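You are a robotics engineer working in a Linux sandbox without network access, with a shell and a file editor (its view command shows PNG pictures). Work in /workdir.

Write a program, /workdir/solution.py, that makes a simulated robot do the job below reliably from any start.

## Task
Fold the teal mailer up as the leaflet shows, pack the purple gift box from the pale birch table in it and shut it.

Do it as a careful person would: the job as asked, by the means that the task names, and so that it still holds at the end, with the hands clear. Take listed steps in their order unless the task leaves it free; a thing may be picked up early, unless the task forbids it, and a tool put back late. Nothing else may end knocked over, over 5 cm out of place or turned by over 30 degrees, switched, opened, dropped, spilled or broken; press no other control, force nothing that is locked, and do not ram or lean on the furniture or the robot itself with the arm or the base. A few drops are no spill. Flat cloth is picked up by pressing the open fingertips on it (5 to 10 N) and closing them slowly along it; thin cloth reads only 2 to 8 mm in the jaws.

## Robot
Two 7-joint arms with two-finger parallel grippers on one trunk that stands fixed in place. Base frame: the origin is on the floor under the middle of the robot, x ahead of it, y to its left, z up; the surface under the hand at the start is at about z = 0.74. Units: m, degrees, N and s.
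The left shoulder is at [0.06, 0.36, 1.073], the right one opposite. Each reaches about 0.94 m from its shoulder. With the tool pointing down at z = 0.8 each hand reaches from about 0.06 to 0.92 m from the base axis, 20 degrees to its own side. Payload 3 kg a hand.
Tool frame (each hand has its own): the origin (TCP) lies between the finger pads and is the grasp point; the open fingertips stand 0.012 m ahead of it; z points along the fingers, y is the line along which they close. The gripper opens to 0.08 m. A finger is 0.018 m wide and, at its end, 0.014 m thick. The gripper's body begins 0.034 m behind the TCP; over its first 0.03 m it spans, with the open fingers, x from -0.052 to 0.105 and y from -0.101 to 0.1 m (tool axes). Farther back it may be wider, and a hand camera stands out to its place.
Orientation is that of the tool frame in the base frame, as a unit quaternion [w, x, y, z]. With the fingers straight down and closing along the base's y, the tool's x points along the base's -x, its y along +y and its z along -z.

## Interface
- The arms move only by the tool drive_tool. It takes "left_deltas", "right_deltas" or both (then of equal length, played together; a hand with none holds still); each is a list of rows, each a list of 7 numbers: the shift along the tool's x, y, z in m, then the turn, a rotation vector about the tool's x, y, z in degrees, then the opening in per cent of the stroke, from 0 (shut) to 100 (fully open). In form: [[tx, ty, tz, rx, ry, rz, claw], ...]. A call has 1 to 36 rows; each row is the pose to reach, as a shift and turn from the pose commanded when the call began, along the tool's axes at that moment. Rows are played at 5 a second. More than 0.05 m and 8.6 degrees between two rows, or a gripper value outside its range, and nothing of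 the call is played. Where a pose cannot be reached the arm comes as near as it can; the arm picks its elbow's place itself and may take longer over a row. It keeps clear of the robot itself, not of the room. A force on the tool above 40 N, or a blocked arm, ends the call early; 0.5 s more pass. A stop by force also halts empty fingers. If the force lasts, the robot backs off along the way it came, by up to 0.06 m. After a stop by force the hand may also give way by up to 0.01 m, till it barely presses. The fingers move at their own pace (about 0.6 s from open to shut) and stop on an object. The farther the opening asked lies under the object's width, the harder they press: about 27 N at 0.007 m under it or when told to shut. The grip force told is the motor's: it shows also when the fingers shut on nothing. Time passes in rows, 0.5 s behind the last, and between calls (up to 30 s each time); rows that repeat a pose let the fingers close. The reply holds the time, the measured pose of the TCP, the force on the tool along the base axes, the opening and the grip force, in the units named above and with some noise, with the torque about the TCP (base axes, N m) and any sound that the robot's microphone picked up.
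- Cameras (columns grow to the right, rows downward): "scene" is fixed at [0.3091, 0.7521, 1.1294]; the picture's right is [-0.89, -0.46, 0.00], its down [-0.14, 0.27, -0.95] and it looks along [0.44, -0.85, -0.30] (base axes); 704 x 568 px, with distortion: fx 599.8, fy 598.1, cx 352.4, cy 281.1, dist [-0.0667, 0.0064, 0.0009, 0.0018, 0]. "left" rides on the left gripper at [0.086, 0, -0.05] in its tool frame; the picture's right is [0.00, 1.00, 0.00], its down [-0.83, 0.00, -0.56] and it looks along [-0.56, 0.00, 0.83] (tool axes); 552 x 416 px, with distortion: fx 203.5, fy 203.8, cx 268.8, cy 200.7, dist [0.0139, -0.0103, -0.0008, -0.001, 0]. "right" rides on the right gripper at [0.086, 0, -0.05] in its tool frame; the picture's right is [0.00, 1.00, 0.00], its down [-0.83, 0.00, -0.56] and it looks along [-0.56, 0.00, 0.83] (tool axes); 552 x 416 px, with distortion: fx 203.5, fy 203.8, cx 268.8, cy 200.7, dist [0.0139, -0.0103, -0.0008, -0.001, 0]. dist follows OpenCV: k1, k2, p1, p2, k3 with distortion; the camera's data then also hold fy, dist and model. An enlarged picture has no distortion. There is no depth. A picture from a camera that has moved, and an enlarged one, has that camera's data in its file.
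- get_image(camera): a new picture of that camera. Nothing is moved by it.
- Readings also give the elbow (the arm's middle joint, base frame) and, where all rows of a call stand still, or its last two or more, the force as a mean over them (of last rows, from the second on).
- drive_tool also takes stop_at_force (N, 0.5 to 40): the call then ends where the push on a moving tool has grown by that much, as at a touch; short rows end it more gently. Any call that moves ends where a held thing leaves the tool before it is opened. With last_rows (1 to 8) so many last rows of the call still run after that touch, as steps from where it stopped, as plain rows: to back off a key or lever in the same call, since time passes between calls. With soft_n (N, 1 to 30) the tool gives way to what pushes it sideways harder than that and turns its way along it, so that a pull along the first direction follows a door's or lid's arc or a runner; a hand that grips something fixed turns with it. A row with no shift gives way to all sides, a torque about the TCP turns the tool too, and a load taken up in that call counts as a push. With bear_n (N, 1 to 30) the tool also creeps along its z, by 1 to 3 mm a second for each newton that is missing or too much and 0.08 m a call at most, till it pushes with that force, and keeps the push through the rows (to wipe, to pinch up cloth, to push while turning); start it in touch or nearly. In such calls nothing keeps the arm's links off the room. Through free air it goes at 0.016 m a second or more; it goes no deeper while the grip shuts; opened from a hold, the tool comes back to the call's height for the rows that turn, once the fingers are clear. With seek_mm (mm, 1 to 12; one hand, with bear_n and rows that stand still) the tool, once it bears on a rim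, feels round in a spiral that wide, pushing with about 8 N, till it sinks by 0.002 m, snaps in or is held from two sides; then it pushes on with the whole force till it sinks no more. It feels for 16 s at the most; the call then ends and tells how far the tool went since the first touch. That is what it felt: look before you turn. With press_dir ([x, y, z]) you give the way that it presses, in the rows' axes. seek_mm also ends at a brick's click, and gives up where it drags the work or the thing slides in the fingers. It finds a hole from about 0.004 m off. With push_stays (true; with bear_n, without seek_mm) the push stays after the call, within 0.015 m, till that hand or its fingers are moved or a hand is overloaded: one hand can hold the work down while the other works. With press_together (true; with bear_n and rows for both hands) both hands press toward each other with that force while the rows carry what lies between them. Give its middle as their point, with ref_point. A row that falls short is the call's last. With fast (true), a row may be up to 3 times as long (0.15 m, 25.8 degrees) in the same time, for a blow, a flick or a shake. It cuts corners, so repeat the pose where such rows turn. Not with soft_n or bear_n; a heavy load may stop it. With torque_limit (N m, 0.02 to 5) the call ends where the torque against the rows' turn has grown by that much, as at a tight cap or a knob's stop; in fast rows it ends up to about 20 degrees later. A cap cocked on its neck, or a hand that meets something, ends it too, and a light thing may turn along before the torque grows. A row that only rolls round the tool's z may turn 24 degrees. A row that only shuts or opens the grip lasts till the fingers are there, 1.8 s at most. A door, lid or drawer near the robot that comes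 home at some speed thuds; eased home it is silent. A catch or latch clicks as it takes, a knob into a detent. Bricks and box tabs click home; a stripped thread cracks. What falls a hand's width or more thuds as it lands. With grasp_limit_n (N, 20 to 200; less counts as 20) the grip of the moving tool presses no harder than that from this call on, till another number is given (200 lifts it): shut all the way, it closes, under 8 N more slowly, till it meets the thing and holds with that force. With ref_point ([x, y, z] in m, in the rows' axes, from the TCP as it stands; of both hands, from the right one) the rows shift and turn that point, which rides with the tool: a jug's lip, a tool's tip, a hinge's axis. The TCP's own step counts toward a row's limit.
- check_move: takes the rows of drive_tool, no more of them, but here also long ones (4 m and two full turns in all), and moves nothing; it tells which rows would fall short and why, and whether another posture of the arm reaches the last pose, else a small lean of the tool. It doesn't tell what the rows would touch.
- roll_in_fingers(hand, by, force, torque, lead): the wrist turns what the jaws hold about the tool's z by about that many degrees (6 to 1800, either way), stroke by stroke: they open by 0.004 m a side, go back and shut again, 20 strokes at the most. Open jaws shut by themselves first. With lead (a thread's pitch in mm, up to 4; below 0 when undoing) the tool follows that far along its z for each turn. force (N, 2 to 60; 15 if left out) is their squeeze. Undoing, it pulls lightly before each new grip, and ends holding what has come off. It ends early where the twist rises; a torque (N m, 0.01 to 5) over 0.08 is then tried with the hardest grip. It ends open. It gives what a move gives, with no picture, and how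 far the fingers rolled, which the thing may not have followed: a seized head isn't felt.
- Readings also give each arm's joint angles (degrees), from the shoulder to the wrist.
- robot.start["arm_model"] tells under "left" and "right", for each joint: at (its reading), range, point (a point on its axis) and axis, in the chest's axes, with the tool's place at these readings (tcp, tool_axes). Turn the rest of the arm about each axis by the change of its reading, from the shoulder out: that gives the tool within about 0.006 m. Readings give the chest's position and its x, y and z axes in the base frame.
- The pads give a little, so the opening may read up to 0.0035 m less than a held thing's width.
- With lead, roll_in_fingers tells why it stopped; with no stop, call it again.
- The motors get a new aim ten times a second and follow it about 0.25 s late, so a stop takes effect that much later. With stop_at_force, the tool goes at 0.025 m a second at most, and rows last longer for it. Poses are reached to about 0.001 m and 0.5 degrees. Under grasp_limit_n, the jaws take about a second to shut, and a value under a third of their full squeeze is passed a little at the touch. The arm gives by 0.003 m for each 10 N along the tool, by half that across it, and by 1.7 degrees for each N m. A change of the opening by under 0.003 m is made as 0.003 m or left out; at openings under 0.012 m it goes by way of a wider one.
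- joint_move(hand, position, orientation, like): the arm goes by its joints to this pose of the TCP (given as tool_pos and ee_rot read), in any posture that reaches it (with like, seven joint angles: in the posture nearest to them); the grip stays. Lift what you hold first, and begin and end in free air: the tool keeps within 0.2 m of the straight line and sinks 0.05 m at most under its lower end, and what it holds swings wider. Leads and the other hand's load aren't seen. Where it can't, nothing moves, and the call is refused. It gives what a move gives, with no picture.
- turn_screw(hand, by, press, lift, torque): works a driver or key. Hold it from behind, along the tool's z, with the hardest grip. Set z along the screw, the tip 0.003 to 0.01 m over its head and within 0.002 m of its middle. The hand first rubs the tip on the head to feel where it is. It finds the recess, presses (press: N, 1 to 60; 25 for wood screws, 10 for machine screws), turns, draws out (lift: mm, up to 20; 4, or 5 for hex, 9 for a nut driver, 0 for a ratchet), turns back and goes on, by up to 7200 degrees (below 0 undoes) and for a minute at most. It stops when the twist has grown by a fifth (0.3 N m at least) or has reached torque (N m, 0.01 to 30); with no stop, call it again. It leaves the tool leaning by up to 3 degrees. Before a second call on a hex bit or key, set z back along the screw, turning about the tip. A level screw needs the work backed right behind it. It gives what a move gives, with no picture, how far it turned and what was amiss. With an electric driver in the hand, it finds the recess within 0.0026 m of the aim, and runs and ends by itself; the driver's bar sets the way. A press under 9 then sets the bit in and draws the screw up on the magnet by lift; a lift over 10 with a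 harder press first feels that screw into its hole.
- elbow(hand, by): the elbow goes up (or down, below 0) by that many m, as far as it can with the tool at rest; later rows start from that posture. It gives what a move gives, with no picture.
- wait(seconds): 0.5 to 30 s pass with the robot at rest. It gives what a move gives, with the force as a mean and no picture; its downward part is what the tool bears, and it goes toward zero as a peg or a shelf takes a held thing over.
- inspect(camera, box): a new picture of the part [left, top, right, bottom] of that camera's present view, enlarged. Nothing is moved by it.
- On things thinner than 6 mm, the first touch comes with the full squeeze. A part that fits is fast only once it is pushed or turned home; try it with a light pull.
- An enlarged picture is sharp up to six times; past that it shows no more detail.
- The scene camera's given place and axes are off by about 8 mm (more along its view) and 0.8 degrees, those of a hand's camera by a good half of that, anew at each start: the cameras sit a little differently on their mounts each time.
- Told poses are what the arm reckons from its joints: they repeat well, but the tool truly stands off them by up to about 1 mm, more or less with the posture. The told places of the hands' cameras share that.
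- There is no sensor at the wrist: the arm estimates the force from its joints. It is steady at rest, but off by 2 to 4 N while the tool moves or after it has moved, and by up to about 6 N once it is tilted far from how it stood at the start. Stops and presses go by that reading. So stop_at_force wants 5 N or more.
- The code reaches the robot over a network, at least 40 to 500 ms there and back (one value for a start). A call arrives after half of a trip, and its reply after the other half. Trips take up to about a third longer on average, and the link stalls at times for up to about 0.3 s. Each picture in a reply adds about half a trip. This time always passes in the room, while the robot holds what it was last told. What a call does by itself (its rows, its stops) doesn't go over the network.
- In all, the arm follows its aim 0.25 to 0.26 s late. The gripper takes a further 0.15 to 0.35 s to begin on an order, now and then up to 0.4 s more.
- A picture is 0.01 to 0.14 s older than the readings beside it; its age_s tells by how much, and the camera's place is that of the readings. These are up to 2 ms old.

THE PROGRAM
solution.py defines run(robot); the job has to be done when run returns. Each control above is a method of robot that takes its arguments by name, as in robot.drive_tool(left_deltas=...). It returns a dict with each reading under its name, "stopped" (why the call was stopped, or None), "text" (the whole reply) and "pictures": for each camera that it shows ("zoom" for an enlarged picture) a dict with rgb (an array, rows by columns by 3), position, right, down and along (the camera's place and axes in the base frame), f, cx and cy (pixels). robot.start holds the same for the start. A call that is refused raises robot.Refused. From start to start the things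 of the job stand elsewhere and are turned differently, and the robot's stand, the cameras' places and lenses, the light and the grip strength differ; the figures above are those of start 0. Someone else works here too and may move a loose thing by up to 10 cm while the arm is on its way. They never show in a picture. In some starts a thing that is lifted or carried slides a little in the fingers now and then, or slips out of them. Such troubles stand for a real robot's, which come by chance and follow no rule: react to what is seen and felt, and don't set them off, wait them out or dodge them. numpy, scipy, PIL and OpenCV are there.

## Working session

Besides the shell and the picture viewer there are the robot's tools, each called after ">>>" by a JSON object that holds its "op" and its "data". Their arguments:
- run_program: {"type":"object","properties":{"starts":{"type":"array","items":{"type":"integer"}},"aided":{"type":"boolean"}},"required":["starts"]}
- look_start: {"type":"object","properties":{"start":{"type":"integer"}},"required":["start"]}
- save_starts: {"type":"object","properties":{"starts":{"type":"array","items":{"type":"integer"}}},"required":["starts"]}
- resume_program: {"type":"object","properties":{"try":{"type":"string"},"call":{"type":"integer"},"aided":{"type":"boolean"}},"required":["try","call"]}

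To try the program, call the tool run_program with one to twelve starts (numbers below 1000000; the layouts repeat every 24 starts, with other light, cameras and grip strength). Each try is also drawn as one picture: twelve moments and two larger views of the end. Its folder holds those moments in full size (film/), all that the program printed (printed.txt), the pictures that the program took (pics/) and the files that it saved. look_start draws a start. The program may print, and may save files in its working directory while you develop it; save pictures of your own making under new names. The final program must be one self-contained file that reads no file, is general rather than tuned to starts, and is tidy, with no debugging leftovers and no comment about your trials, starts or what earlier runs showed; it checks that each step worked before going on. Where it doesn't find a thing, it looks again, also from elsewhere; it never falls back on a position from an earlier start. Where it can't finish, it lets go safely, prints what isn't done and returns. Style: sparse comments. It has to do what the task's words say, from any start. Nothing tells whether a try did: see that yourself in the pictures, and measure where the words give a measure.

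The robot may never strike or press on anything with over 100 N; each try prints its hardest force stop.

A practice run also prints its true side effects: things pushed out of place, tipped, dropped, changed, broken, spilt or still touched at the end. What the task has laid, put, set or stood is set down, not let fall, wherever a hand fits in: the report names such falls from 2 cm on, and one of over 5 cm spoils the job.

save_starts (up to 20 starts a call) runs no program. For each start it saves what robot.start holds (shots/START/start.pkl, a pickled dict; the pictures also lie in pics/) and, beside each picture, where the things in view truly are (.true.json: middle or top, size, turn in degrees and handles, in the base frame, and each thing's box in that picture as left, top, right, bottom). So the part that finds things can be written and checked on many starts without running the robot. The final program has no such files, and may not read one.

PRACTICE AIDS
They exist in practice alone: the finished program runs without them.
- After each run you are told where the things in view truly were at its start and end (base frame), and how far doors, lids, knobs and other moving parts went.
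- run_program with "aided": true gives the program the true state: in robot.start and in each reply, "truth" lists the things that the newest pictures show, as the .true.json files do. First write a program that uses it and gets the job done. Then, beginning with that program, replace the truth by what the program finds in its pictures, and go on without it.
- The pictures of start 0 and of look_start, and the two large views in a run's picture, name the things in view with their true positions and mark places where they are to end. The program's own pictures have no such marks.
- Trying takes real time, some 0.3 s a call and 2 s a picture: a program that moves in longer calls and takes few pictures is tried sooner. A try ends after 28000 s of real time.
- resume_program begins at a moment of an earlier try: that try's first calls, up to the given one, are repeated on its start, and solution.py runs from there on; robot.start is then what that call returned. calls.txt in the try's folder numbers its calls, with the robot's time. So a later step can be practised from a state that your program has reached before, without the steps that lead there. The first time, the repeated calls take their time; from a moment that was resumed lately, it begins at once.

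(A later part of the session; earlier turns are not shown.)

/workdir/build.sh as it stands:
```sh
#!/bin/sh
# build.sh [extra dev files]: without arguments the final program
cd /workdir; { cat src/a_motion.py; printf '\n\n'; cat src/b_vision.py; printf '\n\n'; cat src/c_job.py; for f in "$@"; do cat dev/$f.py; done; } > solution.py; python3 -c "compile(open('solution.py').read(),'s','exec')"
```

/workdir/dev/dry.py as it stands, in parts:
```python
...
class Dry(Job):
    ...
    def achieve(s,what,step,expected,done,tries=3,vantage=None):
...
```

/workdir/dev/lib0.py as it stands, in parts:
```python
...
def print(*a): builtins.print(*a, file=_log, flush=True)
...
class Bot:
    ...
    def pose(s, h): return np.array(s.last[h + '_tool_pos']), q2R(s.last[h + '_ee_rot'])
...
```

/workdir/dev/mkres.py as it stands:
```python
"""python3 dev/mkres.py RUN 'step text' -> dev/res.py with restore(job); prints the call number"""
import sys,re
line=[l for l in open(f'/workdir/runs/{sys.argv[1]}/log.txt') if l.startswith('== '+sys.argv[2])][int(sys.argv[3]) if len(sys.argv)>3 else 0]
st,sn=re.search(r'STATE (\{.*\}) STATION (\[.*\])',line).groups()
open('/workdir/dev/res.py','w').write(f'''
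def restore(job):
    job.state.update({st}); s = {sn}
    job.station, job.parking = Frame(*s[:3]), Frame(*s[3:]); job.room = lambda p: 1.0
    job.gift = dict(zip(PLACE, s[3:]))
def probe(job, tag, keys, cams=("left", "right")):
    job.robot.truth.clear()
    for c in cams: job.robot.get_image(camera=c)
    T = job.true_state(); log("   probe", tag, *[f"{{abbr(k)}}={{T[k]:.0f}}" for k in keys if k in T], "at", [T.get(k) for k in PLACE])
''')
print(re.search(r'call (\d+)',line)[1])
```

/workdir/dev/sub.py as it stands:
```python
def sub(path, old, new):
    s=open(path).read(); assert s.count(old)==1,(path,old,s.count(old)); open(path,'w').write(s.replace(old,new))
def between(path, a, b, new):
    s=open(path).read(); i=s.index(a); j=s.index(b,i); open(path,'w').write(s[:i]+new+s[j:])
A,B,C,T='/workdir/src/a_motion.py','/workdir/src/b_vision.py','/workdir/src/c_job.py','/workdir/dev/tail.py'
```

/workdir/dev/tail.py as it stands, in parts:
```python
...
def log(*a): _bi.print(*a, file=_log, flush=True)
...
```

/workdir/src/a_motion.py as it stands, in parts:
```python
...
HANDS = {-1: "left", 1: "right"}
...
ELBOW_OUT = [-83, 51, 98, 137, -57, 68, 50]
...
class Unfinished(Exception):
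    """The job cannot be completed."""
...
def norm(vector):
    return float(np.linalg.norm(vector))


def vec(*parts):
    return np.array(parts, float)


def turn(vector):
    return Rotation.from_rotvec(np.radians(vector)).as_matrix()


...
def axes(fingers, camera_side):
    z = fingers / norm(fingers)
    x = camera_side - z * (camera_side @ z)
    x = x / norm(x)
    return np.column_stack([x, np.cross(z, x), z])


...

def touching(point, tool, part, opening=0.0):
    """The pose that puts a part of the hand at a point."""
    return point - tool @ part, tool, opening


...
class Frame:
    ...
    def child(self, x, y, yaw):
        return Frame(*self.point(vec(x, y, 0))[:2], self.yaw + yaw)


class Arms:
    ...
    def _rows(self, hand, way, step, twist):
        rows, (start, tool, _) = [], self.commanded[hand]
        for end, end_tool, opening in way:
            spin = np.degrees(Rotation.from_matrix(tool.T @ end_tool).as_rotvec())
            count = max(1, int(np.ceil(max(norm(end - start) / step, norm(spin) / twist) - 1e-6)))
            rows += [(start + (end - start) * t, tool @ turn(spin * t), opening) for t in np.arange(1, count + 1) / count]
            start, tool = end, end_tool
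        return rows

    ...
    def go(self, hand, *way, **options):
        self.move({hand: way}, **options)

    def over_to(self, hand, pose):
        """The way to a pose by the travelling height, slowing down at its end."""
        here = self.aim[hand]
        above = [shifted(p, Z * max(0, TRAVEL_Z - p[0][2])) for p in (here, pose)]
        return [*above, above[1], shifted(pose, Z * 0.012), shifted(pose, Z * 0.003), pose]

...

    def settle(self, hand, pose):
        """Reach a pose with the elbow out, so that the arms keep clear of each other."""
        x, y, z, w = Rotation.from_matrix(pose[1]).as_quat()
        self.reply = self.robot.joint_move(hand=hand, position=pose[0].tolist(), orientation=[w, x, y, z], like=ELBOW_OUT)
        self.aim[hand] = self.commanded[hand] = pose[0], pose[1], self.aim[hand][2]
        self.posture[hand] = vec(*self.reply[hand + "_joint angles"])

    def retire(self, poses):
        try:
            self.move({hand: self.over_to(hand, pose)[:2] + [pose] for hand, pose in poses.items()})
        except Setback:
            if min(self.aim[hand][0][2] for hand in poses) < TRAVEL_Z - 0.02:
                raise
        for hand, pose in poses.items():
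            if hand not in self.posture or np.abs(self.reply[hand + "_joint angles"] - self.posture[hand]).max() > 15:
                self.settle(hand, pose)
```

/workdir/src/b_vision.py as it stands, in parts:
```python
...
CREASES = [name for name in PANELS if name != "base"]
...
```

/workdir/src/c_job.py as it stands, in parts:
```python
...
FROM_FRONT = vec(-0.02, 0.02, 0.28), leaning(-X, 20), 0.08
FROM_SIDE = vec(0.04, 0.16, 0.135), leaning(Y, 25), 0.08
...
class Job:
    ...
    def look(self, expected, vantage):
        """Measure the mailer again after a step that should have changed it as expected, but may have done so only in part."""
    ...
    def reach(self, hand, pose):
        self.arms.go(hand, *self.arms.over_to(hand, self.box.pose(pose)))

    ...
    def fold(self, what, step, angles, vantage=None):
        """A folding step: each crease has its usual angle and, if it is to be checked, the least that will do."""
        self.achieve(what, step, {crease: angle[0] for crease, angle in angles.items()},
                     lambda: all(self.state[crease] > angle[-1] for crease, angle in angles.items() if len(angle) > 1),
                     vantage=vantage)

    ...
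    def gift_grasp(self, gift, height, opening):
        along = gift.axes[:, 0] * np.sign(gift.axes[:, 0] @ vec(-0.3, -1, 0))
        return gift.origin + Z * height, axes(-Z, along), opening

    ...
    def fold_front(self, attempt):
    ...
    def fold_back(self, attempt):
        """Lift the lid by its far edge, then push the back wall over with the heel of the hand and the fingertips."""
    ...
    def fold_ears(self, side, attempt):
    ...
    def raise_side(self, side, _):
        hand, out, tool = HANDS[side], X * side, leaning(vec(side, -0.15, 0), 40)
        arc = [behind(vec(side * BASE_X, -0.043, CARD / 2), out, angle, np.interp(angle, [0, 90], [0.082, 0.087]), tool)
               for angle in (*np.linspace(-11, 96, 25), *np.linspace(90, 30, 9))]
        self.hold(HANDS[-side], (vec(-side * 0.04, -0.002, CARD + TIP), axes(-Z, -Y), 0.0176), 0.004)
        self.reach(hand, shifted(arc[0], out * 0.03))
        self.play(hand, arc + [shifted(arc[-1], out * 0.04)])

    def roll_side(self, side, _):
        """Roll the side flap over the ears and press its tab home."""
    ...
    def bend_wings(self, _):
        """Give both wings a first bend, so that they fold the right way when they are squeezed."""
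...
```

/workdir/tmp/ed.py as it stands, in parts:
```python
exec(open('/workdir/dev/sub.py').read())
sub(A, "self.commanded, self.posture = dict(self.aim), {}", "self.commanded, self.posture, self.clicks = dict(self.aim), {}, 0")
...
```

>>> {"op": "run_program", "data": {"starts": [119], "aided": true}}

```text
start 119: the program ran to its end; ended at 12 s after 4 calls; force stops 0; side effects: none; picture: runs/097_start119/film.png
truly, at the start (base frame, m): teal mailer middle [0.681, 0.177, 0.741], turned 11.0 degrees; gift box middle [0.609, -0.098, 0.75], turned 49.0 degrees; teal mailer inside top [0.68, 0.181, 0.742], turned 11.0 degrees; teal mailer left lid wing middle [0.56, 0.303, 0.741], turned to 0.0 degrees (shut 90.0, open 0.0); teal mailer left back ear middle [0.564, 0.226, 0.741], turned to 0.0 degrees (shut 90.0, open 0.0); gift box middle [0.69, -0.23, 0.75], turned 3.0 degrees; teal mailer left inner wall middle [0.528, 0.146, 0.741], turned to 0.0 degrees (shut 90.0, open 0.0); teal mailer left front ear middle [0.592, 0.086, 0.741], turned to -0.0 degrees (shut 90.0, open 0.0); teal mailer left wall top middle [0.551, 0.151, 0.741], turned to 0.0 degrees (shut 90.0, open 0.0); teal mailer left outer wall middle [0.575, 0.155, 0.741], turned to -0.0 degrees (shut 90.0, open 0.0); teal mailer lid middle [0.652, 0.319, 0.741], turned to -0.0 degrees (shut 90.0, open 0.0); teal mailer back wall middle [0.666, 0.248, 0.741], turned to -0.0 degrees (shut 90.0, open 0.0); teal mailer front wall middle [0.695, 0.105, 0.741], turned to 0.0 degrees (shut 90.0, open 0.0); teal mailer tuck flap middle [0.639, 0.386, 0.741], turned to -0.0 degrees (shut 90.0, open 0.0); gift box middle [0.69, 0.45, 0.75], turned 5.0 degrees; teal mailer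 right lid wing middle [0.743, 0.34, 0.741], turned to 0.0 degrees (shut 90.0, open 0.0)
truly, at the end (base frame, m): teal mailer middle [0.681, 0.177, 0.741], turned 11.0 degrees; gift box middle [0.609, -0.098, 0.75], turned 49.0 degrees; teal mailer inside top [0.68, 0.181, 0.742], turned 11.0 degrees; teal mailer left lid wing middle [0.56, 0.303, 0.741], turned to 0.0 degrees (shut 90.0, open 0.0); teal mailer left back ear middle [0.564, 0.226, 0.741], turned to 0.0 degrees (shut 90.0, open 0.0); teal mailer lid middle [0.652, 0.319, 0.741], turned to -0.0 degrees (shut 90.0, open 0.0); teal mailer tuck flap middle [0.639, 0.386, 0.741], turned to -0.0 degrees (shut 90.0, open 0.0); teal mailer left wall top middle [0.551, 0.151, 0.741], turned to 0.0 degrees (shut 90.0, open 0.0); teal mailer left inner wall middle [0.528, 0.146, 0.741], turned to 0.0 degrees (shut 90.0, open 0.0); gift box middle [0.69, -0.23, 0.75], turned 3.0 degrees; teal mailer left outer wall middle [0.575, 0.155, 0.741], turned to -0.0 degrees (shut 90.0, open 0.0); teal mailer back wall middle [0.666, 0.248, 0.741], turned to -0.0 degrees (shut 90.0, open 0.0); gift box middle [0.69, 0.45, 0.75], turned 5.0 degrees; teal mailer left front ear middle [0.592, 0.086, 0.741], turned to -0.0 degrees (shut 90.0, open 0.0); teal mailer right lid wing middle [0.743, 0.34, 0.741], turned to 0.0 degrees (shut 90.0, open 0.0); teal mailer right back ear middle [0.77, 0.268, 0.741], turned to 0.0 degrees (shut 90.0, open 0.0)
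truly, parts that move: teal mailer left lid wing turns from 90 (shut) to 0 (open) degrees: 0 at the start, 0 to 0 on the way, 0 at the end; teal mailer left back ear turns from 90 (shut) to 0 (open) degrees: 0 at the start, 0 to 0 on the way, 0 at the end; teal mailer left inner wall turns from 90 (shut) to 0 (open) degrees: 0 at the start, 0 to 0 on the way, 0 at the end; teal mailer left front ear turns from 90 (shut) to 0 (open) degrees: -0 at the start, -0 to -0 on the way, -0 at the end; teal mailer left wall top turns from 90 (shut) to 0 (open) degrees: 0 at the start, 0 to 0 on the way, 0 at the end; teal mailer left outer wall turns from 90 (shut) to 0 (open) degrees: -0 at the start, -0 to -0 on the way, -0 at the end; teal mailer lid turns from 90 (shut) to 0 (open) degrees: -0 at the start, -0 to -0 on the way, -0 at the end; teal mailer back wall turns from 90 (shut) to 0 (open) degrees: -0 at the start, -0 to -0 on the way, -0 at the end
Done 3 11.6
```

```bash
cd /workdir; cut -c1-1300 runs/097_start119/log.txt
```

```text
start q [5.8, -27.2, 7.2, 147.9, 3.8, 59.2, 10.7] [24.0, 2.1, 4.4, 120.7, -0.2, 57.1, 28.3] [0.4392, 0.2695, 1.058] [0.5438, -0.0995, 1.0398]
left {"at": [5.85, -27.17, 7.19, 147.92, 3.78, 59.18, 10.69], "range": [[-164.0, 164.0], [-99.0, 99.0], [-164.0, 164.0], [6.0, 174.0], [-164.0, 164.0], [-33.0, 179.0], [-209.0, 119.0]], "point": [[0.06, 0.36, 0.0], [0.06, 0.36, 0.0], [-0.0835, 0.3747, 0.2811], [-0.0121, 0.357, 0.3185], [0.3527, 0.2852, 0.1921], [0.3527, 0.2852, 0.1921], [0.4392, 0.2695, 0.085]], "axis": [[0.0, 0.0, -1.0], [0.1019, 0.9948, 0.0], [0.4542, -0.0465, -0.8897], [0.2118, 0.9756, 0.0571], [-0.8444, 0.1533, 0.5133], [0.1789, 0.9839, 0.0005], [0.001, -0.0007, 1.0]], "slides": [false, false, false, false, false, false, false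], "tcp": [0.4391, 0.2696, -0.015], "tool_axes": [[-1.0, -0.0067, 0.001], [-0.0067, 1.0, 0.0007], [-0.001, 0.0007, -1.0]]}
right {"at": [23.97, 2.13, 4.36, 120.75, -0.17, 57.09, 28.35], "range": [[-164.0, 164.0], [-99.0, 99.0], [-164.0, 164.0], [6.0, 174.0], [-164.0, 164.0], [-33.0, 179.0], [-209.0, 119.0]], "point": [[0.06, -0.36, 0.0], [0.06, -0.36, 0.0], [0.0707, -0.3552, 0.3158], [0.1433, -0.3161, 0.3127], [0.4664, -0.1415, 0.1736], [0.4664, -0.1415, 0.1736], [0.5439, -0.0996, 0.0667]], "axis": [[0.0, 0.0, 1.0], [-0.4062, 0.9138, 0.0], [0.034, 0.0151, 0.9993], [-0.4744, 0.8803, 0.0028], [0.7386, 0.3998, -0.5428], [-0.4759, 0.8795, 0.0003], [0.0005, 0.0006, -1.0]], "slides": [false, false, false, false, false, false, false], "tcp": [0.5439, -0.0995, -0.0333], "tool_axes": [[-1.0, -0.0012, -0.0005], [-0.0012, 1.0, 0.0006], [0.0005, 0.0006, -1.0]]}
#1 t=2.0 drive n=6 l p=[0.5202 0.3003 1.0293] F=[0.3, 1.1, -1.0] w=0.0 g=20.7 q=[  3 -12   4 138   1  53   7] r p=[ 0.5193 -0.2203  1.0304] F=[1.1, 0.8, 0.2] w=0.0 g=21.1 q=[ 18  -9  -1 135   0  54  17] 
   probe refused left [0.52, 0.3, 1.03] [-83, 51, 98, 137, -57, 68, 50] it found no way there; nothing moved
#2 t=7.0 joint n=0 l p=[0.5204 0.3    1.0294] F=[0.2, 0.4, -0.8] w=0.0 g=20.8 q=[-89  50 107 134 -50  74  44] 
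   probe ok left [0.52, 0.3, 1.03] [-83, 51, 98, 137, -57, 68, 50]
#3 t=11.6 joint n=0 r p=[ 0.5202 -0.2205  1.0296] F=[0.1, 2.5, 0.5] w=0.0 g=21.4 q=[-78  47 105 131 -48  72  52] 
   probe ok right [0.52, -0.22, 1.03] [-83, 51, 98, 137, -57, 68, 50]
```

```bash
cd /workdir; ./build.sh tail
```

```text
(no output)
```

>>> {"op": "run_program", "data": {"starts": [113], "aided": true}}

```text
start 113: the program ran to its end; ended at 751 s after 306 calls; force stops 0; side effects: none; picture: runs/098_start113/film.png
truly, at the start (base frame, m): teal mailer middle [0.65, 0.157, 0.741], turned -63.0 degrees; gift box middle [0.627, -0.122, 0.75], turned 35.0 degrees; teal mailer inside top [0.654, 0.159, 0.742], turned -63.0 degrees; gift box middle [0.69, -0.28, 0.75], turned 3.0 degrees; teal mailer right inner wall middle [0.722, 0.019, 0.741], turned to 0.0 degrees (shut 90.0, open 0.0); teal mailer right front ear middle [0.635, 0.031, 0.741], turned to -0.0 degrees (shut 90.0, open 0.0); teal mailer right wall top middle [0.711, 0.04, 0.741], turned to 0.0 degrees (shut 90.0, open 0.0); teal mailer left inner wall middle [0.578, 0.296, 0.741], turned to 0.0 degrees (shut 90.0, open 0.0); teal mailer left wall top middle [0.589, 0.275, 0.741], turned to 0.0 degrees (shut 90.0, open 0.0); teal mailer left front ear middle [0.538, 0.217, 0.741], turned to -0.0 degrees (shut 90.0, open 0.0); teal mailer right outer wall middle [0.7, 0.061, 0.741], turned to -0.0 degrees (shut 90.0, open 0.0); teal mailer left outer wall middle [0.6, 0.253, 0.741], turned to -0.0 degrees (shut 90.0, open 0.0); teal mailer left back ear middle [0.665, 0.283, 0.741], turned to 0.0 degrees (shut 90.0, open 0.0); gift box middle [0.69, 0.4, 0.75], turned 5.0 degrees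; teal mailer right back ear middle [0.762, 0.097, 0.741], turned to 0.0 degrees (shut 90.0, open 0.0); teal mailer front wall middle [0.586, 0.124, 0.741], turned to 0.0 degrees (shut 90.0, open 0.0)
truly, at the end (base frame, m): teal mailer middle [0.583, -0.015, 0.741], turned -84.0 degrees; gift box middle [0.584, -0.016, 0.752], turned 96.0 degrees; teal mailer inside top [0.587, -0.014, 0.742], turned -84.0 degrees; teal mailer right wall top middle [0.592, -0.098, 0.785], turned to 88.7 degrees (shut 90.0, open 0.0); teal mailer left wall top middle [0.574, 0.069, 0.785], turned to 87.2 degrees (shut 90.0, open 0.0); teal mailer right outer wall middle [0.592, -0.1, 0.763], turned to 89.4 degrees (shut 90.0, open 0.0); teal mailer right lid wing middle [0.59, -0.091, 0.767], turned to 94.3 degrees (shut 90.0, open 0.0); teal mailer right inner wall middle [0.592, -0.095, 0.764], turned to 90.3 degrees (shut 90.0, open 0.0); teal mailer left outer wall middle [0.573, 0.071, 0.763], turned to 89.4 degrees (shut 90.0, open 0.0); teal mailer left inner wall middle [0.574, 0.066, 0.764], turned to 91.8 degrees (shut 90.0, open 0.0); teal mailer left lid wing middle [0.573, 0.058, 0.768], turned to 103.4 degrees (shut 90.0, open 0.0); gift box middle [0.69, -0.28, 0.75], turned 3.0 degrees; teal mailer lid middle [0.583, -0.015, 0.783], turned to 91.3 degrees (shut 90.0, open 0.0); teal mailer front wall middle [0.532, -0.02, 0.763], turned to 89.4 degrees (shut 90.0, open 0.0); teal mailer tuck flap middle [0.534, -0.02, 0.762], turned to 88.1 degrees (shut 90.0, open 0.0); gift box middle [0.69, 0.4, 0.75], turned 5.0 degrees
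truly, parts that move: teal mailer right inner wall turns from 90 (shut) to 0 (open) degrees: 0 at the start, 0 to 104.4 on the way, 90.3 at the end; teal mailer right front ear turns from 90 (shut) to 0 (open) degrees: -0 at the start, -8.9 to 140.4 on the way, 89.4 at the end; teal mailer right wall top turns from 90 (shut) to 0 (open) degrees: 0 at the start, -0.2 to 90.6 on the way, 88.7 at the end; teal mailer left inner wall turns from 90 (shut) to 0 (open) degrees: 0 at the start, 0 to 108.1 on the way, 91.8 at the end; teal mailer left wall top turns from 90 (shut) to 0 (open) degrees: 0 at the start, -0.2 to 98.8 on the way, 87.2 at the end; teal mailer left front ear turns from 90 (shut) to 0 (open) degrees: -0 at the start, -8.9 to 142 on the way, 89.4 at the end; teal mailer right outer wall turns from 90 (shut) to 0 (open) degrees: -0 at the start, -0 to 90.6 on the way, 89.4 at the end; teal mailer left outer wall turns from 90 (shut) to 0 (open) degrees: -0 at the start, -0 to 90.6 on the way, 89.4 at the end
Done 306 750.5
```

```bash
cd /workdir; sed -n '/== lock the left/,$p' runs/098_start113/log.txt | sed -E 's/F=\[[^]]*\] w=[0-9.]* g=[0-9.]* //g' | tail -n +12 | cut -c1-420 | head -48
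```

```text
#193 t=471.6 drive n=16 l p=[0.5179 0.2504 1.0401] q=[ 24 -17 -14 146  18  39 -62] r p=[ 0.5189 -0.2496  1.0397] q=[-90  66 107 141 -59  62  -8] 
#194 t=476.6 joint n=0 l p=[0.5193 0.2502 1.0403] q=[-88  71 107 140 -63  66  -6] 
#195 t=477.5 joint n=0 r p=[ 0.5188 -0.2494  1.0398] q=[-88  71 107 140 -63  66  -6] 
#198 t=481.1 drive n=8 l p=[0.4595 0.0205 1.0192] q=[-54  33 102 134 -61  56  84] 
#200 t=484.7 drive n=10 l p=[0.5194 0.2502 1.0401] q=[-88  70 107 140 -62  65  -6] r p=[ 0.5194 -0.2499  1.04  ] q=[-88  71 107 140 -63  66  -6] 
   look obs22 0.96 true=(0.51,0.002,-84.0) err=(1.4,0.4,0.1) fro=89/89 bac=89/89 lid=-24/-24 lfe=89/89 lbe=89/89 lo=89/89 lt=87/89 li=92/89 rfe=89/89 ro=89/90 rt=89/89 ri=90/89
== move the mailer (call 200, t=484.7) STATE {'front': 89.0, 'back': 89.0, 'lid': -23.72914, 'left front ear': 89.0, 'left back ear': 89.0, 'left outer': 88.53933, 'left top': 89.0, 'left inner': 89.0, 'right front ear': 89.0, 'right back ear': 89.0, 'right outer': 89.59386, 'right top': 89.0, 'right inner': 89.0, 'x': 0.51144, 'y': 0.00236, 'yaw': 276.05856, 'left camera 0': 0.00052, 'left camera 1': 0.00097, 'left 
#201 t=489.3 drive n=17 l p=[ 0.463  -0.0331  0.7784] q=[-19  66  66 117 -77  59   4] 
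#202 t=491.8 drive n=6 l p=[ 0.4631 -0.0331  0.7786] q=[-19  66  66 117 -77  59   4] 
#203 t=493.8 drive n=7 l p=[ 0.5273 -0.0303  0.7794] q=[-18  69  65 107 -75  61 -10] 
#204 t=496.1 drive n=6 l p=[ 0.5272 -0.0303  0.7794] q=[-18  69  65 107 -75  61 -10] 
#205 t=497.1 drive n=2 l p=[ 0.5273 -0.0301  0.775 ] q=[-18  69  64 107 -75  60 -10] 
#206 t=500.8 drive n=15 l p=[0.5191 0.2499 1.0401] q=[-89  68 107 141 -61  63  -7] r p=[ 0.5194 -0.2499  1.04  ] q=[-88  71 107 140 -63  66  -6] 
   look obs23 0.94 true=(0.578,0.0,-90.0) err=(1.8,0.3,-0.1) lfe=89/89 lbe=89/89 lo=89/89 lt=87/89 li=92/89 rfe=89/89 rbe=89/89 ro=89/90 rt=89/89 ri=90/89
== bend the wings (call 210, t=500.8) STATE {'front': 89.0, 'back': 89.0, 'lid': -22.99577, 'left front ear': 89.0, 'left back ear': 89.0, 'left outer': 88.53933, 'left top': 89.0, 'left inner': 89.0, 'right front ear': 89.0, 'right back ear': 89.0, 'right outer': 89.59386, 'right top': 89.0, 'right inner': 89.0, 'x': 0.57984, 'y': 0.00027, 'yaw': 269.90693, 'left camera 0': 0.00052, 'left camera 1': 0.00097, 'left c
#211 t=508.8 drive n=31 l p=[0.6574 0.1479 0.8415] q=[-50  77  63 105  16  46  88] r p=[ 0.6561 -0.1473  0.8407] q=[-52  80  65 106  12  44  90] 
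#212 t=512.0 drive n=9 l p=[0.6571 0.1059 0.842 ] q=[-46  79  64 104  16  42  89] r p=[ 0.6563 -0.1064  0.8414] q=[-47  81  65 105  13  41  91] 
#213 t=520.5 drive n=25 l p=[0.6572 0.1473 0.841 ] q=[-21  50  28 101  62  66  64] r p=[ 0.6567 -0.1476  0.8411] q=[-24  52  32 102  60  64  64] 
#214 t=526.8 drive n=28 l p=[0.5192 0.2492 1.0405] q=[-25 -19  34 144  38  46 -76] r p=[ 0.5195 -0.2502  1.0402] q=[-30 -20  39 143  40  47 -78] 
#215 t=530.7 joint n=0 l p=[0.5197 0.25   1.0401] q=[-88  71 107 140 -63  66  -6] 
#216 t=534.6 joint n=0 r p=[ 0.5197 -0.2501  1.04  ] q=[-88  71 107 140 -63  66  -6] 
#219 t=537.5 drive n=8 l p=[0.4594 0.0191 1.0201] q=[-53  33 102 134 -61  56  85] 
#221 t=540.4 drive n=10 l p=[0.5188 0.2504 1.0404] q=[-88  71 107 140 -63  66  -6] r p=[ 0.5193 -0.2495  1.0403] q=[-88  71 107 140 -63  66  -6] 
   look obs24 0.96 true=(0.58,0.0,-90.0) err=(1.2,0.2,-0.1) fro=90/89 lid=-24/-22 lfe=89/89 lbe=89/89 lw=22/23 lo=89/89 lt=87/89 li=92/89 rfe=89/89 rbe=89/89 rw=21/24 ro=89/90 rt=89/89 ri=90/89
== fold the right wing (call 223, t=540.4) STATE {'front': 89.0, 'back': 89.0, 'lid': -21.7003, 'left front ear': 89.0, 'left back ear': 89.0, 'left wing': 22.86739, 'left outer': 88.53933, 'left top': 89.0, 'left inner': 89.0, 'right front ear': 89.0, 'right back ear': 89.0, 'right wing': 23.88398, 'right outer': 89.59386, 'right top': 89.0, 'right inner': 89.0, 'x': 0.58116, 'y': 0.00023, 'yaw': 269.92625, 'left ca
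#224 t=545.0 drive n=14 l p=[0.5642 0.0947 0.8004] q=[-55  83  65 125 -94  28  -6] 
#225 t=546.8 drive n=6 l p=[0.5645 0.094  0.7963] q=[-55  83  65 124 -94  27  -7] 
#226 t=553.5 drive n=30 r p=[ 0.6626 -0.1527  0.8194] q=[-47  75  61 102   8  46  92] 
#227 t=554.3 drive n=1 r p=[ 0.662  -0.1327  0.8196] q=[-45  76  61 102   9  44  92] 
#228 t=558.1 drive n=16 r p=[ 0.6424 -0.0938  0.828 ] q=[-44  75  62 106   9  39  94] 
#229 t=562.0 drive n=16 r p=[ 0.6496 -0.0676  0.8272] q=[-40  76  62 103  10  39  94] 
#230 t=566.0 drive n=17 r p=[ 0.6289 -0.1282  0.8336] q=[-49  73  63 111  10  40  92] 
#231 t=572.1 drive n=27 l p=[0.5191 0.2497 1.0399] q=[-89  67 107 141 -60  63  -8] r p=[ 0.5189 -0.2502  1.0404] q=[-89  68 107 141 -61  64  -7] 
#234 t=574.7 drive n=8 l p=[0.4596 0.0199 1.0199] q=[-56  26 103 134 -55  51  81] 
#236 t=577.5 drive n=10 l p=[0.5191 0.2502 1.0401] q=[-89  68 107 141 -61  63  -8] r p=[ 0.5189 -0.2498  1.0403] q=[-89  68 107 141 -61  64  -7] 
   look obs25 0.96 true=(0.583,0.001,-88.0) err=(1.0,0.4,-0.1) fro=90/89 lid=-21/-18 lfe=89/89 lbe=89/89 lw=22/23 lo=89/89 lt=87/89 li=92/89 rfe=89/89 rw=94/94 ro=89/90 rt=89/89 ri=90/89
== fold the left wing and the tuck flap (call 238, t=577.5) STATE {'front': 89.0, 'back': 89.0, 'lid': -17.87819, 'left front ear': 89.0, 'left back ear': 89.0, 'left wing': 22.86739, 'left outer': 88.53933, 'left top': 89.0, 'left inner': 89.0, 'right front ear': 89.0, 'right back ear': 89.0, 'right wing': 94.24941, 'right outer': 89.59386, 'right top': 89.0, 'right inner': 89.0, 'x': 0.58399, 'y': 0.00139, 'yaw': 2
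#239 t=581.9 drive n=14 r p=[ 0.5699 -0.094   0.8006] q=[-54  83  66 124 -91  28 -11] 
#240 t=583.7 drive n=6 r p=[ 0.5698 -0.0937  0.795 ] q=[-53  81  64 123 -90  25 -11] 
#241 t=590.4 drive n=30 l p=[0.6581 0.156  0.8209] q=[-50  76  62 106   7  41  90] 
#242 t=591.2 drive n=1 l p=[0.6588 0.137  0.8215] q=[-48  76  62 106   7  40  90] 
#243 t=595.1 drive n=16 l p=[0.6394 0.0973 0.8283] q=[-46  75  63 110   9  34  91] 
#244 t=599.0 drive n=16 l p=[0.6465 0.071  0.8276] q=[-42  77  64 107   8  33  92] 
#245 t=602.5 drive n=11 r p=[ 0.5199 -0.2499  1.0401] q=[-90  64 107 141 -58  60  -9] 
#246 t=605.0 drive n=9 l p=[0.632  0.0667 0.8286] q=[-46  79  66 116   3  19  78] 
#247 t=609.2 drive n=14 r p=[0.6766 0.0249 0.9563] q=[-21  69  77  85 -59  68 -35] 
#248 t=610.1 drive n=1 r p=[0.6758 0.0253 0.9259] q=[-20  70  75  86 -60  65 -34] 
#249 t=614.8 drive n=20 r p=[0.6254 0.0233 0.8991] q=[-26  70  75  98 -64  60 -28] 
```

```bash
cd /workdir; python3 dev/mkres.py 098_start113 "bend the wings" >/dev/null; cat > dev/x.py <<'EOF'
def main(job):
    restore(job)
    A = job.arms
    for h in HANDS.values(): log("q", h, A.reply.get(h + "_joint angles"), A.aim[h][0])
    job.look({}, None)
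    try: job.bend_wings(0)
    except Setback as s: log("   probe", s, A.reply["text"][:900])
EOF
./build.sh tail res x
```

```text
(no output)
```

>>> {"op": "resume_program", "data": {"try": "096_start113", "call": 215, "aided": true}}

```text
start 113: the program ran to its end; ended at 563 s after 11 calls; force stops 0; side effects: none; picture: runs/099_start113/film.png
truly, at the start (base frame, m): teal mailer middle [0.65, 0.157, 0.741], turned -63.0 degrees; gift box middle [0.627, -0.122, 0.75], turned 35.0 degrees; teal mailer inside top [0.654, 0.159, 0.742], turned -63.0 degrees; gift box middle [0.69, -0.28, 0.75], turned 3.0 degrees; teal mailer right inner wall middle [0.722, 0.019, 0.741], turned to 0.0 degrees (shut 90.0, open 0.0); teal mailer right front ear middle [0.635, 0.031, 0.741], turned to -0.0 degrees (shut 90.0, open 0.0); teal mailer right wall top middle [0.711, 0.04, 0.741], turned to 0.0 degrees (shut 90.0, open 0.0); teal mailer left inner wall middle [0.578, 0.296, 0.741], turned to 0.0 degrees (shut 90.0, open 0.0); teal mailer left wall top middle [0.589, 0.275, 0.741], turned to 0.0 degrees (shut 90.0, open 0.0); teal mailer left front ear middle [0.538, 0.217, 0.741], turned to -0.0 degrees (shut 90.0, open 0.0); teal mailer right outer wall middle [0.7, 0.061, 0.741], turned to -0.0 degrees (shut 90.0, open 0.0); teal mailer left outer wall middle [0.6, 0.253, 0.741], turned to -0.0 degrees (shut 90.0, open 0.0); teal mailer left back ear middle [0.665, 0.283, 0.741], turned to 0.0 degrees (shut 90.0, open 0.0); gift box middle [0.69, 0.4, 0.75], turned 5.0 degrees; teal mailer right back ear middle [0.762, 0.097, 0.741], turned to 0.0 degrees (shut 90.0, open 0.0); teal mailer front wall middle [0.586, 0.124, 0.741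], turned to 0.0 degrees (shut 90.0, open 0.0)
truly, at the end (base frame, m): teal mailer middle [0.579, -0.001, 0.741], turned -90.0 degrees; gift box middle [0.559, -0.384, 0.75], turned 91.0 degrees; teal mailer inside top [0.583, -0.001, 0.742], turned -90.0 degrees; teal mailer left lid wing middle [0.659, 0.092, 0.829], turned to -1.1 degrees (shut 90.0, open 0.0); teal mailer right lid wing middle [0.659, -0.094, 0.829], turned to 0.0 degrees (shut 90.0, open 0.0); teal mailer tuck flap middle [0.695, -0.001, 0.884], turned to 1.3 degrees (shut 90.0, open 0.0); teal mailer lid middle [0.658, -0.001, 0.827], turned to -32.5 degrees (shut 90.0, open 0.0); teal mailer left wall top middle [0.579, 0.083, 0.785], turned to 94.7 degrees (shut 90.0, open 0.0); teal mailer right wall top middle [0.579, -0.085, 0.785], turned to 87.3 degrees (shut 90.0, open 0.0); teal mailer left outer wall middle [0.579, 0.085, 0.763], turned to 89.4 degrees (shut 90.0, open 0.0); teal mailer right outer wall middle [0.579, -0.087, 0.763], turned to 89.4 degrees (shut 90.0, open 0.0); teal mailer left inner wall middle [0.579, 0.08, 0.763], turned to 84.3 degrees (shut 90.0, open 0.0); teal mailer right inner wall middle [0.579, -0.082, 0.764], turned to 91.7 degrees (shut 90.0, open 0.0); gift box middle [0.69, -0.28, 0.75], turned 3.0 degrees; teal mailer back wall middle [0.63, -0.001, 0.763], turned to 89.3 degrees (shut 90.0, open 0.0); teal mailer front wall middle [0.528, -0.001, 0.763], turned to 89.8 degrees (shut 90.0, open 0.0)
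truly, parts that move: teal mailer right inner wall turns from 90 (shut) to 0 (open) degrees: 0 at the start, 0 to 105.4 on the way, 91.7 at the end; teal mailer right front ear turns from 90 (shut) to 0 (open) degrees: -0 at the start, -8.7 to 141.3 on the way, 89.4 at the end; teal mailer right wall top turns from 90 (shut) to 0 (open) degrees: 0 at the start, -0.2 to 97.1 on the way, 87.3 at the end; teal mailer left inner wall turns from 90 (shut) to 0 (open) degrees: 0 at the start, 0 to 106.6 on the way, 84.3 at the end; teal mailer left wall top turns from 90 (shut) to 0 (open) degrees: 0 at the start, -0.2 to 98.8 on the way, 94.7 at the end; teal mailer left front ear turns from 90 (shut) to 0 (open) degrees: -0 at the start, -8.7 to 141.7 on the way, 89.4 at the end; teal mailer right outer wall turns from 90 (shut) to 0 (open) degrees: -0 at the start, -0 to 90.5 on the way, 89.4 at the end; teal mailer left outer wall turns from 90 (shut) to 0 (open) degrees: -0 at the start, -0 to 90.3 on the way, 89.4 at the end
Done 8 562.9
```

```bash
cd /workdir; sed -E 's/F=\[[^]]*\] w=[0-9.]* g=[0-9.]* //g' runs/099_start113/log.txt | cut -c1-520 | head -40
```

```text
q left [-89.0, 67.7, 106.8, 140.7, -60.7, 63.0, -7.3] [0.5194 0.2497 1.0394]
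q right [-87.9, 70.5, 107.0, 140.4, -62.7, 65.5, -6.2] [ 0.5197 -0.2497  1.0401]
#1 t=554.8 drive n=3 l p=[0.5193 0.2496 1.0404] q=[-89  68 107 141 -61  63  -7] r p=[ 0.519  -0.2504  1.0397] q=[-88  71 107 140 -63  66  -6] 
#2 t=555.7 joint n=0 l p=[0.5192 0.2493 1.0403] q=[-88  71 107 140 -63  66  -6] 
#3 t=556.6 joint n=0 r p=[ 0.5194 -0.2496  1.0399] q=[-88  70 107 140 -63  66  -6] 
   look obs01 0.95 true=(0.579,-0.001,-90.0) err=(1.7,0.1,-0.2) lfe=89/89 lbe=89/89 lo=89/89 lt=95/89 li=84/89 rfe=89/89 rbe=89/89 ro=89/90 rt=87/89 ri=92/89
#8 t=562.9 drive n=31 l p=[0.6519 0.1551 0.9874] q=[ -66   99   86  117  -30   40 -208] r p=[ 0.6511 -0.1574  0.9876] q=[ -66   99   86  117  -30   40 -209] left hand out of reach, approached as far as the arm can: row 23 (row 23: joint 2, 7 at its end (1 is at the shoulder); short by 0.01 m and 9.0 degrees) | right hand out of reach, approached as far as the arm can: row 23 (row 23: joint 2, 7 at its end (1 is at the shoulder); short by 0.009 m and 8.0
   probe out of reach time_s: 562.9
left_tool_pos: [0.6519, 0.1551, 0.9874]
left_ee_rot: [0.58, 0.723, -0.292, 0.237]
left_wrist_force: [1.7, -2.7, 4.5]
left_moment: [0.29, 0.1, -0.01]
left_width: 0.04
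left_finger_force: 0.1
left_joint angles: [-65.8, 98.8, 86.1, 116.8, -29.5, 40.4, -208.5]
left_elbow: [0.2629, 0.611, 1.0191]
left hand out of reach, approached as far as the arm can: row 23 (row 23: joint 2, 7 at its end (1 is at the shoulder); short by 0.01 m and 9.0 degrees)
right_tool_pos: [0.6511, -0.1574, 0.9876]
right_ee_rot: [-0.578, 0.722, 0.295, 0.24]
right_wrist_force: [2.6, 0.2, -1.2]
right_moment: [-0.72, 0.13, -0.03]
right_width: 0.04
right_finger_force: 0.1
right_joint angles: [-66.3, 98.8, 86.1, 117.1, -29.8, 40.4, -208.8]
right_elbow: [0.261, -0.6119, 1.0191]
right hand out of reach, approached as far as the arm can: row 23 (row 23: joint 2, 7 at its end (1 is at the shoulder); short by 0.009 m
```

```bash
cd /workdir; cat > dev/turns.py <<'EOF'
import sys
src = "".join(open(f"/workdir/src/{n}.py").read() + "\n" for n in ("a_motion", "b_vision", "c_job")); exec(src)
class Fake(Arms):
    def __init__(s):
        s.aim = {}; s.clicks = 0; s.posture = {}; s.worst = {}
    def move(s, ways, **o):
        for h, way in ways.items():
            for p in way:
                a = np.degrees(Rotation.from_matrix(s.aim[h][1].T @ p[1]).magnitude())
                if a > 95: s.worst.setdefault((s.tag, h, sys._getframe(1).f_code.co_name == "retire"), []).append(a)
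                s.aim[h] = p
    def force(s, h): return vec(0, 0, 9)
    def pause(s, t): pass
    def retire(s, poses): s.move({h: s.over_to(h, p)[:2] + [p] for h, p in poses.items()})
j = Job.__new__(Job); j.arms = A = Fake(); j.station = Frame(0.48, 0, 0); j.parking = j.station.child(0.075, -0.38, -90); j.gift = None
j.take_gift = lambda h: (A.go("right", *A.over_to("right", j.gift_grasp(j.parking, h, 0.07))), 0)[1]
j.set_gift_down = lambda p, o: A.go("right", p)
def do(tag, f, yaw, **st):
    for dy in (-8, 0, 8):
        j.state = {**dict.fromkeys(CREASES, 0.0), "x": 0.55, "y": 0, "yaw": yaw + dy, "front": 88, "back": 89, **st}
        A.aim = dict(j.viewpoints); A.tag = tag; f(); A.retire(j.viewpoints)
do("front", lambda: j.fold_front(0), 0); do("back", lambda: j.fold_back(0), 0)
for yaw in (0, -90): do(f"carry{yaw}", lambda: j.reach("left", (vec(0.03, -0.052, 0.039), axes(-Z, -X), 0.036)), yaw)
for s in HANDS:
    do(f"ears{s}", lambda: j.fold_ears(s, 0), -90); do(f"raise{s}", lambda: j.raise_side(s, 0), -90 - 7 * s)
    for o in (0, 89):
        for top in (0, 90): do(f"roll{s}", lambda: j.roll_side(s, 0), -90 - 7 * s, **{HANDS[-s] + " outer": o, HANDS[s] + " outer": 42, HANDS[s] + " top": top})
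for lid in (-45, -32, -22, -10, 0):
    for name in ("bend_wings", "fold_right_wing", "fold_left_wing_and_tuck", "open_lid", "pack", "close"):
        do(f"{name}{lid if 'wing' in name else ''}", lambda: getattr(j, name)(0), -90, lid=lid)
for yaw in range(0, 360, 5):
    do("gift", lambda: A.go("right", *A.over_to("right", j.gift_grasp(Frame(0.6, -0.1, yaw), 0.02, 0.07)), j.gift_grasp(j.parking, 0.02, 0.07)), 0)
do("overview", lambda: A.retire({h: (vec(0.5, 0, 1), axes(-Z, -X), 0.0) for h in HANDS.values()}), 0)
for k, v in A.worst.items():
    if max(v) > 125: print(k, round(min(v)), round(max(v)))
EOF
python3 dev/turns.py
```

```text
('bend_wings-45', 'left', False) 161 172
('bend_wings-45', 'right', False) 161 172
('bend_wings-45', 'left', True) 161 172
('bend_wings-45', 'right', True) 161 172
('fold_right_wing-45', 'right', False) 165 176
('fold_right_wing-45', 'right', True) 165 176
('fold_left_wing_and_tuck-45', 'left', False) 165 176
('fold_left_wing_and_tuck-45', 'left', True) 152 164
('bend_wings-32', 'left', False) 171 179
('bend_wings-32', 'right', False) 171 179
('bend_wings-32', 'left', True) 171 179
('bend_wings-32', 'right', True) 171 179
('fold_right_wing-32', 'right', False) 174 179
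('fold_right_wing-32', 'right', True) 174 179
('fold_left_wing_and_tuck-32', 'left', False) 174 179
('fold_left_wing_and_tuck-32', 'left', True) 152 164
('bend_wings-22', 'left', False) 171 178
('bend_wings-22', 'right', False) 171 178
('bend_wings-22', 'left', True) 171 178
('bend_wings-22', 'right', True) 171 178
('fold_right_wing-22', 'right', False) 168 180
('fold_right_wing-22', 'right', True) 168 180
('fold_left_wing_and_tuck-22', 'left', False) 168 180
('fold_left_wing_and_tuck-22', 'left', True) 152 164
('bend_wings-10', 'left', False) 163 173
('bend_wings-10', 'right', False) 163 173
('bend_wings-10', 'left', True) 163 173
('bend_wings-10', 'right', True) 163 173
('fold_right_wing-10', 'right', False) 160 171
('fold_right_wing-10', 'right', True) 160 171
('fold_left_wing_and_tuck-10', 'left', False) 160 171
('fold_left_wing_and_tuck-10', 'left', True) 152 164
('bend_wings0', 'left', False) 155 166
('bend_wings0', 'right', False) 155 166
('bend_wings0', 'left', True) 155 166
('bend_wings0', 'right', True) 155 166
('fold_right_wing0', 'right', False) 153 165
('fold_right_wing0', 'right', True) 153 165
('fold_left_wing_and_tuck0', 'left', False) 153 165
('fold_left_wing_and_tuck0', 'left', True) 152 164
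```

```bash
cd /workdir; python3 - <<'EOF'
exec(open('/workdir/dev/sub.py').read())
sub(A, '''            spin = np.degrees(Rotation.from_matrix(tool.T @ end_tool).as_rotvec())
''', '''            spin = spin_between(tool, end_tool)
''')
sub(A, '''def touching(point''', '''def spin_between(tool, goal):
    """The turn from one orientation to another; near half a turn it goes the way that keeps the wrist off its stop."""
    spin = np.degrees(Rotation.from_matrix(tool.T @ goal).as_rotvec())
    if norm(spin) < 140:
        return spin
    return max(spin, spin * (1 - 360 / norm(spin)), key=lambda way: np.trace(axes(-Z, -X).T @ tool @ turn(way / 2)))


def touching(point''')
between(A, '''    def settle(self''', '''    def retire(self''', '''    def settle(self, hand, pose):
        """Reach a pose with the elbow out, so that the arms keep clear of each other; a way is not always found at once."""
        x, y, z, w = Rotation.from_matrix(pose[1]).as_quat()
        for _ in range(12):
            with suppress(self.robot.Refused):
                self.reply = self.robot.joint_move(hand=hand, position=pose[0].tolist(), orientation=[w, x, y, z], like=ELBOW_OUT)
                self.aim[hand] = self.commanded[hand] = pose[0], pose[1], self.aim[hand][2]
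                self.posture[hand] = vec(*self.reply[hand + "_joint angles"])
                return
        raise Unfinished(f"the {hand} arm found no way to its working posture")

''')
EOF
awk 'length>132' src/*.py
sed 's/a = np.degrees(Rotation.from_matrix(s.aim\[h\]\[1\].T @ p\[1\]).magnitude())/a = norm(spin_between(s.aim[h][1], p[1]))/' dev/turns.py > tmp/turns2.py; python3 tmp/turns2.py | grep -v right.,
cat > dev/x.py <<'EOF'
def main(job):
    restore(job)
    job.look({}, None); log("   probe lid", job.lid)
    job.fold("bend the wings", job.bend_wings, {"left wing": (23, 10), "right wing": (23, 10)}, FROM_FRONT)
    job.fold("fold the right wing", job.fold_right_wing, {"right wing": (94, 78)}, FROM_FRONT)
    job.fold("fold the left wing and the tuck flap", job.fold_left_wing_and_tuck, {"left wing": (103, 78), "tuck": (72, 48), "lid": (-7,)}, FROM_FRONT)
    job.achieve("open the lid wide", job.open_lid, {"lid": -45, "tuck": 57}, lambda: job.lid < -25)
    job.achieve("pack the gift box", job.pack, {"tuck": 57}, job.gift_packed, 5)
    job.fold("shut the lid", job.close, {"lid": (90, 86), "tuck": (90,)}, FROM_SIDE)
EOF
./build.sh tail res x; cat dev/dry.py | head -50
```

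```text
('bend_wings-45', 'left', False) 188 199
('bend_wings-45', 'left', True) 188 199
('fold_left_wing_and_tuck-45', 'left', False) 184 195
('fold_left_wing_and_tuck-45', 'left', True) 152 164
('bend_wings-32', 'left', False) 179 189
('bend_wings-32', 'left', True) 179 189
('fold_left_wing_and_tuck-32', 'left', False) 175 186
('fold_left_wing_and_tuck-32', 'left', True) 152 164
('bend_wings-22', 'left', False) 171 182
('bend_wings-22', 'left', True) 171 182
('fold_left_wing_and_tuck-22', 'left', False) 168 180
('fold_left_wing_and_tuck-22', 'left', True) 152 164
('bend_wings-10', 'left', False) 163 173
('bend_wings-10', 'left', True) 163 173
('fold_left_wing_and_tuck-10', 'left', False) 160 171
('fold_left_wing_and_tuck-10', 'left', True) 152 164
('bend_wings0', 'left', False) 155 166
('bend_wings0', 'left', True) 155 166
('fold_left_wing_and_tuck0', 'left', False) 153 165
('fold_left_wing_and_tuck0', 'left', True) 152 164
"""dry run: python3 dev/dry.py x_e y_c [step filter]"""
exec(open('/workdir/dev/obs.py').read().split("if __name__")[0])
sys.path.insert(0,'/workdir/dev'); import geo
xe,yc=float(sys.argv[1]),float(sys.argv[2]); flt=sys.argv[3:]
class R: start=pickle.load(open('/workdir/shots/0/start.pkl','rb'))
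class DryArms(Arms):
    rec=[]; q={h:np.array(ELBOW_OUT,float) for h in HANDS.values()}
    def move(s,ways,step=0.04,twist=8.0,**k):
        rows={h:s._rows(h,w,step,twist) for h,w in ways.items()}
        for i in range(max(map(len,rows.values()))):
            for h,r in rows.items(): s.aim[h]=s.commanded[h]=r[min(i,len(r)-1)]
            s.rec.append((dict(s.aim),list(rows)))
        return True
    def force(s,h): return vec(0,0,10)
    def pause(s,t): pass
    def retire(s,poses): s.move({h:s.over_to(h,p)[:2]+[p] for h,p in poses.items()})
class Dry(Job):
    def take_gift(s,h):
        g=s.gift_grasp(s.parking,h,0.07); s.arms.go('right',*s.arms.over_to('right',g)); s.arms.grip('right',0.051); return 0
    def achieve(s,what,step,expected,done,tries=3,vantage=None):
        s.arms.rec.clear(); step(0); s.arms.retire(s.viewpoints); vantage and s.arms.go('left',s.station.pose(vantage)); s.arms.retire(s.viewpoints); s.state.update(expected)
        if flt and not any(f in what for f in flt): return
        q={h:geo.ik(h,*s.viewpoints[h][:2],ELBOW_OUT)[0] for h in HANDS.values()}; best={}; W={}
        T={'table':geo.box((xe,xe+0.7),(-0.6,0.9),(0.71,0.74)),'leaf':np.vstack([geo.box((xe+0.35,),(-0.2,0.5),(0.74,)),geo.box((xe+0.48,),(-0.2,0.5),(0.74,1.0))]),
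           'yel':geo.box((xe+0.165,xe+0.255),(yc-0.215,yc-0.165),(0.74,0.761)),'pink':geo.box((xe+0.165,xe+0.255),(yc+0.325,yc+0.375),(0.74,0.761))}
        def note(k,d,tag):
            if k not in best or d<best[k][0]: best[k]=(d,tag)
        for i,(P,moved) in enumerate(s.arms.rec):
            for h in (P if i==0 else moved):
                p,Rm,w=P[h]; q[h],e,m=geo.ik(h,p,Rm,q[h],it=16); note('ik',-e,f'{h[0]}{i}'); note('lim',m/1000,f'{h[0]}{i}j{np.argmin(np.minimum(q[h]-np.array(geo.AM[h]["range"])[:,0],np.array(geo.AM[h]["range"])[:,1]-q[h]))+1}')
                W[h]={k:v@Rm.T+p for k,v in geo.hand(w).items()}; W[h].update(geo.links(h,q[h]))
                if i%2==0:
                  for k,v in W[h].items():
                    if v[:,2].min()<0.79:
                        for n in ('table','yel','pink'):
                            if not (n=='table' and k.endswith('tip')): note(n,geo.dist(v,T[n]),f'{h[0]}{i}{k}')
                    if v[:,0].max()>xe+0.3: note('leaf',geo.dist(v,T['leaf']),f'{h[0]}{i}{k}')
            if i%2==0 and norm(P['left'][0]-P['right'][0])<0.36:
                d,a,b=geo.closest(W['left'],W['right'],1)[0]; note('hh',d/1000,f'{i}{a}/{b}')
        print(f'{what[:26]:26} n={len(s.arms.rec)}',*[f'{k}={1000*d:.0f}({t})' for k,(d,t) in best.items() if d<{'ik':-0.001,'lim':0.008}.get(k,0.025)],flush=True)
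j=Dry(R); j.arms=DryArms(R); j.station=Frame(xe,yc,0); j.parking=j.station.child(0.075,-0.37,-90); j.state.update(x=xe+0.025,y=yc,yaw=0)
j.arms.retire(j.viewpoints); j.survey=j.calibrate=lambda:0; j.gift_parked=lambda:True; j.run()
```

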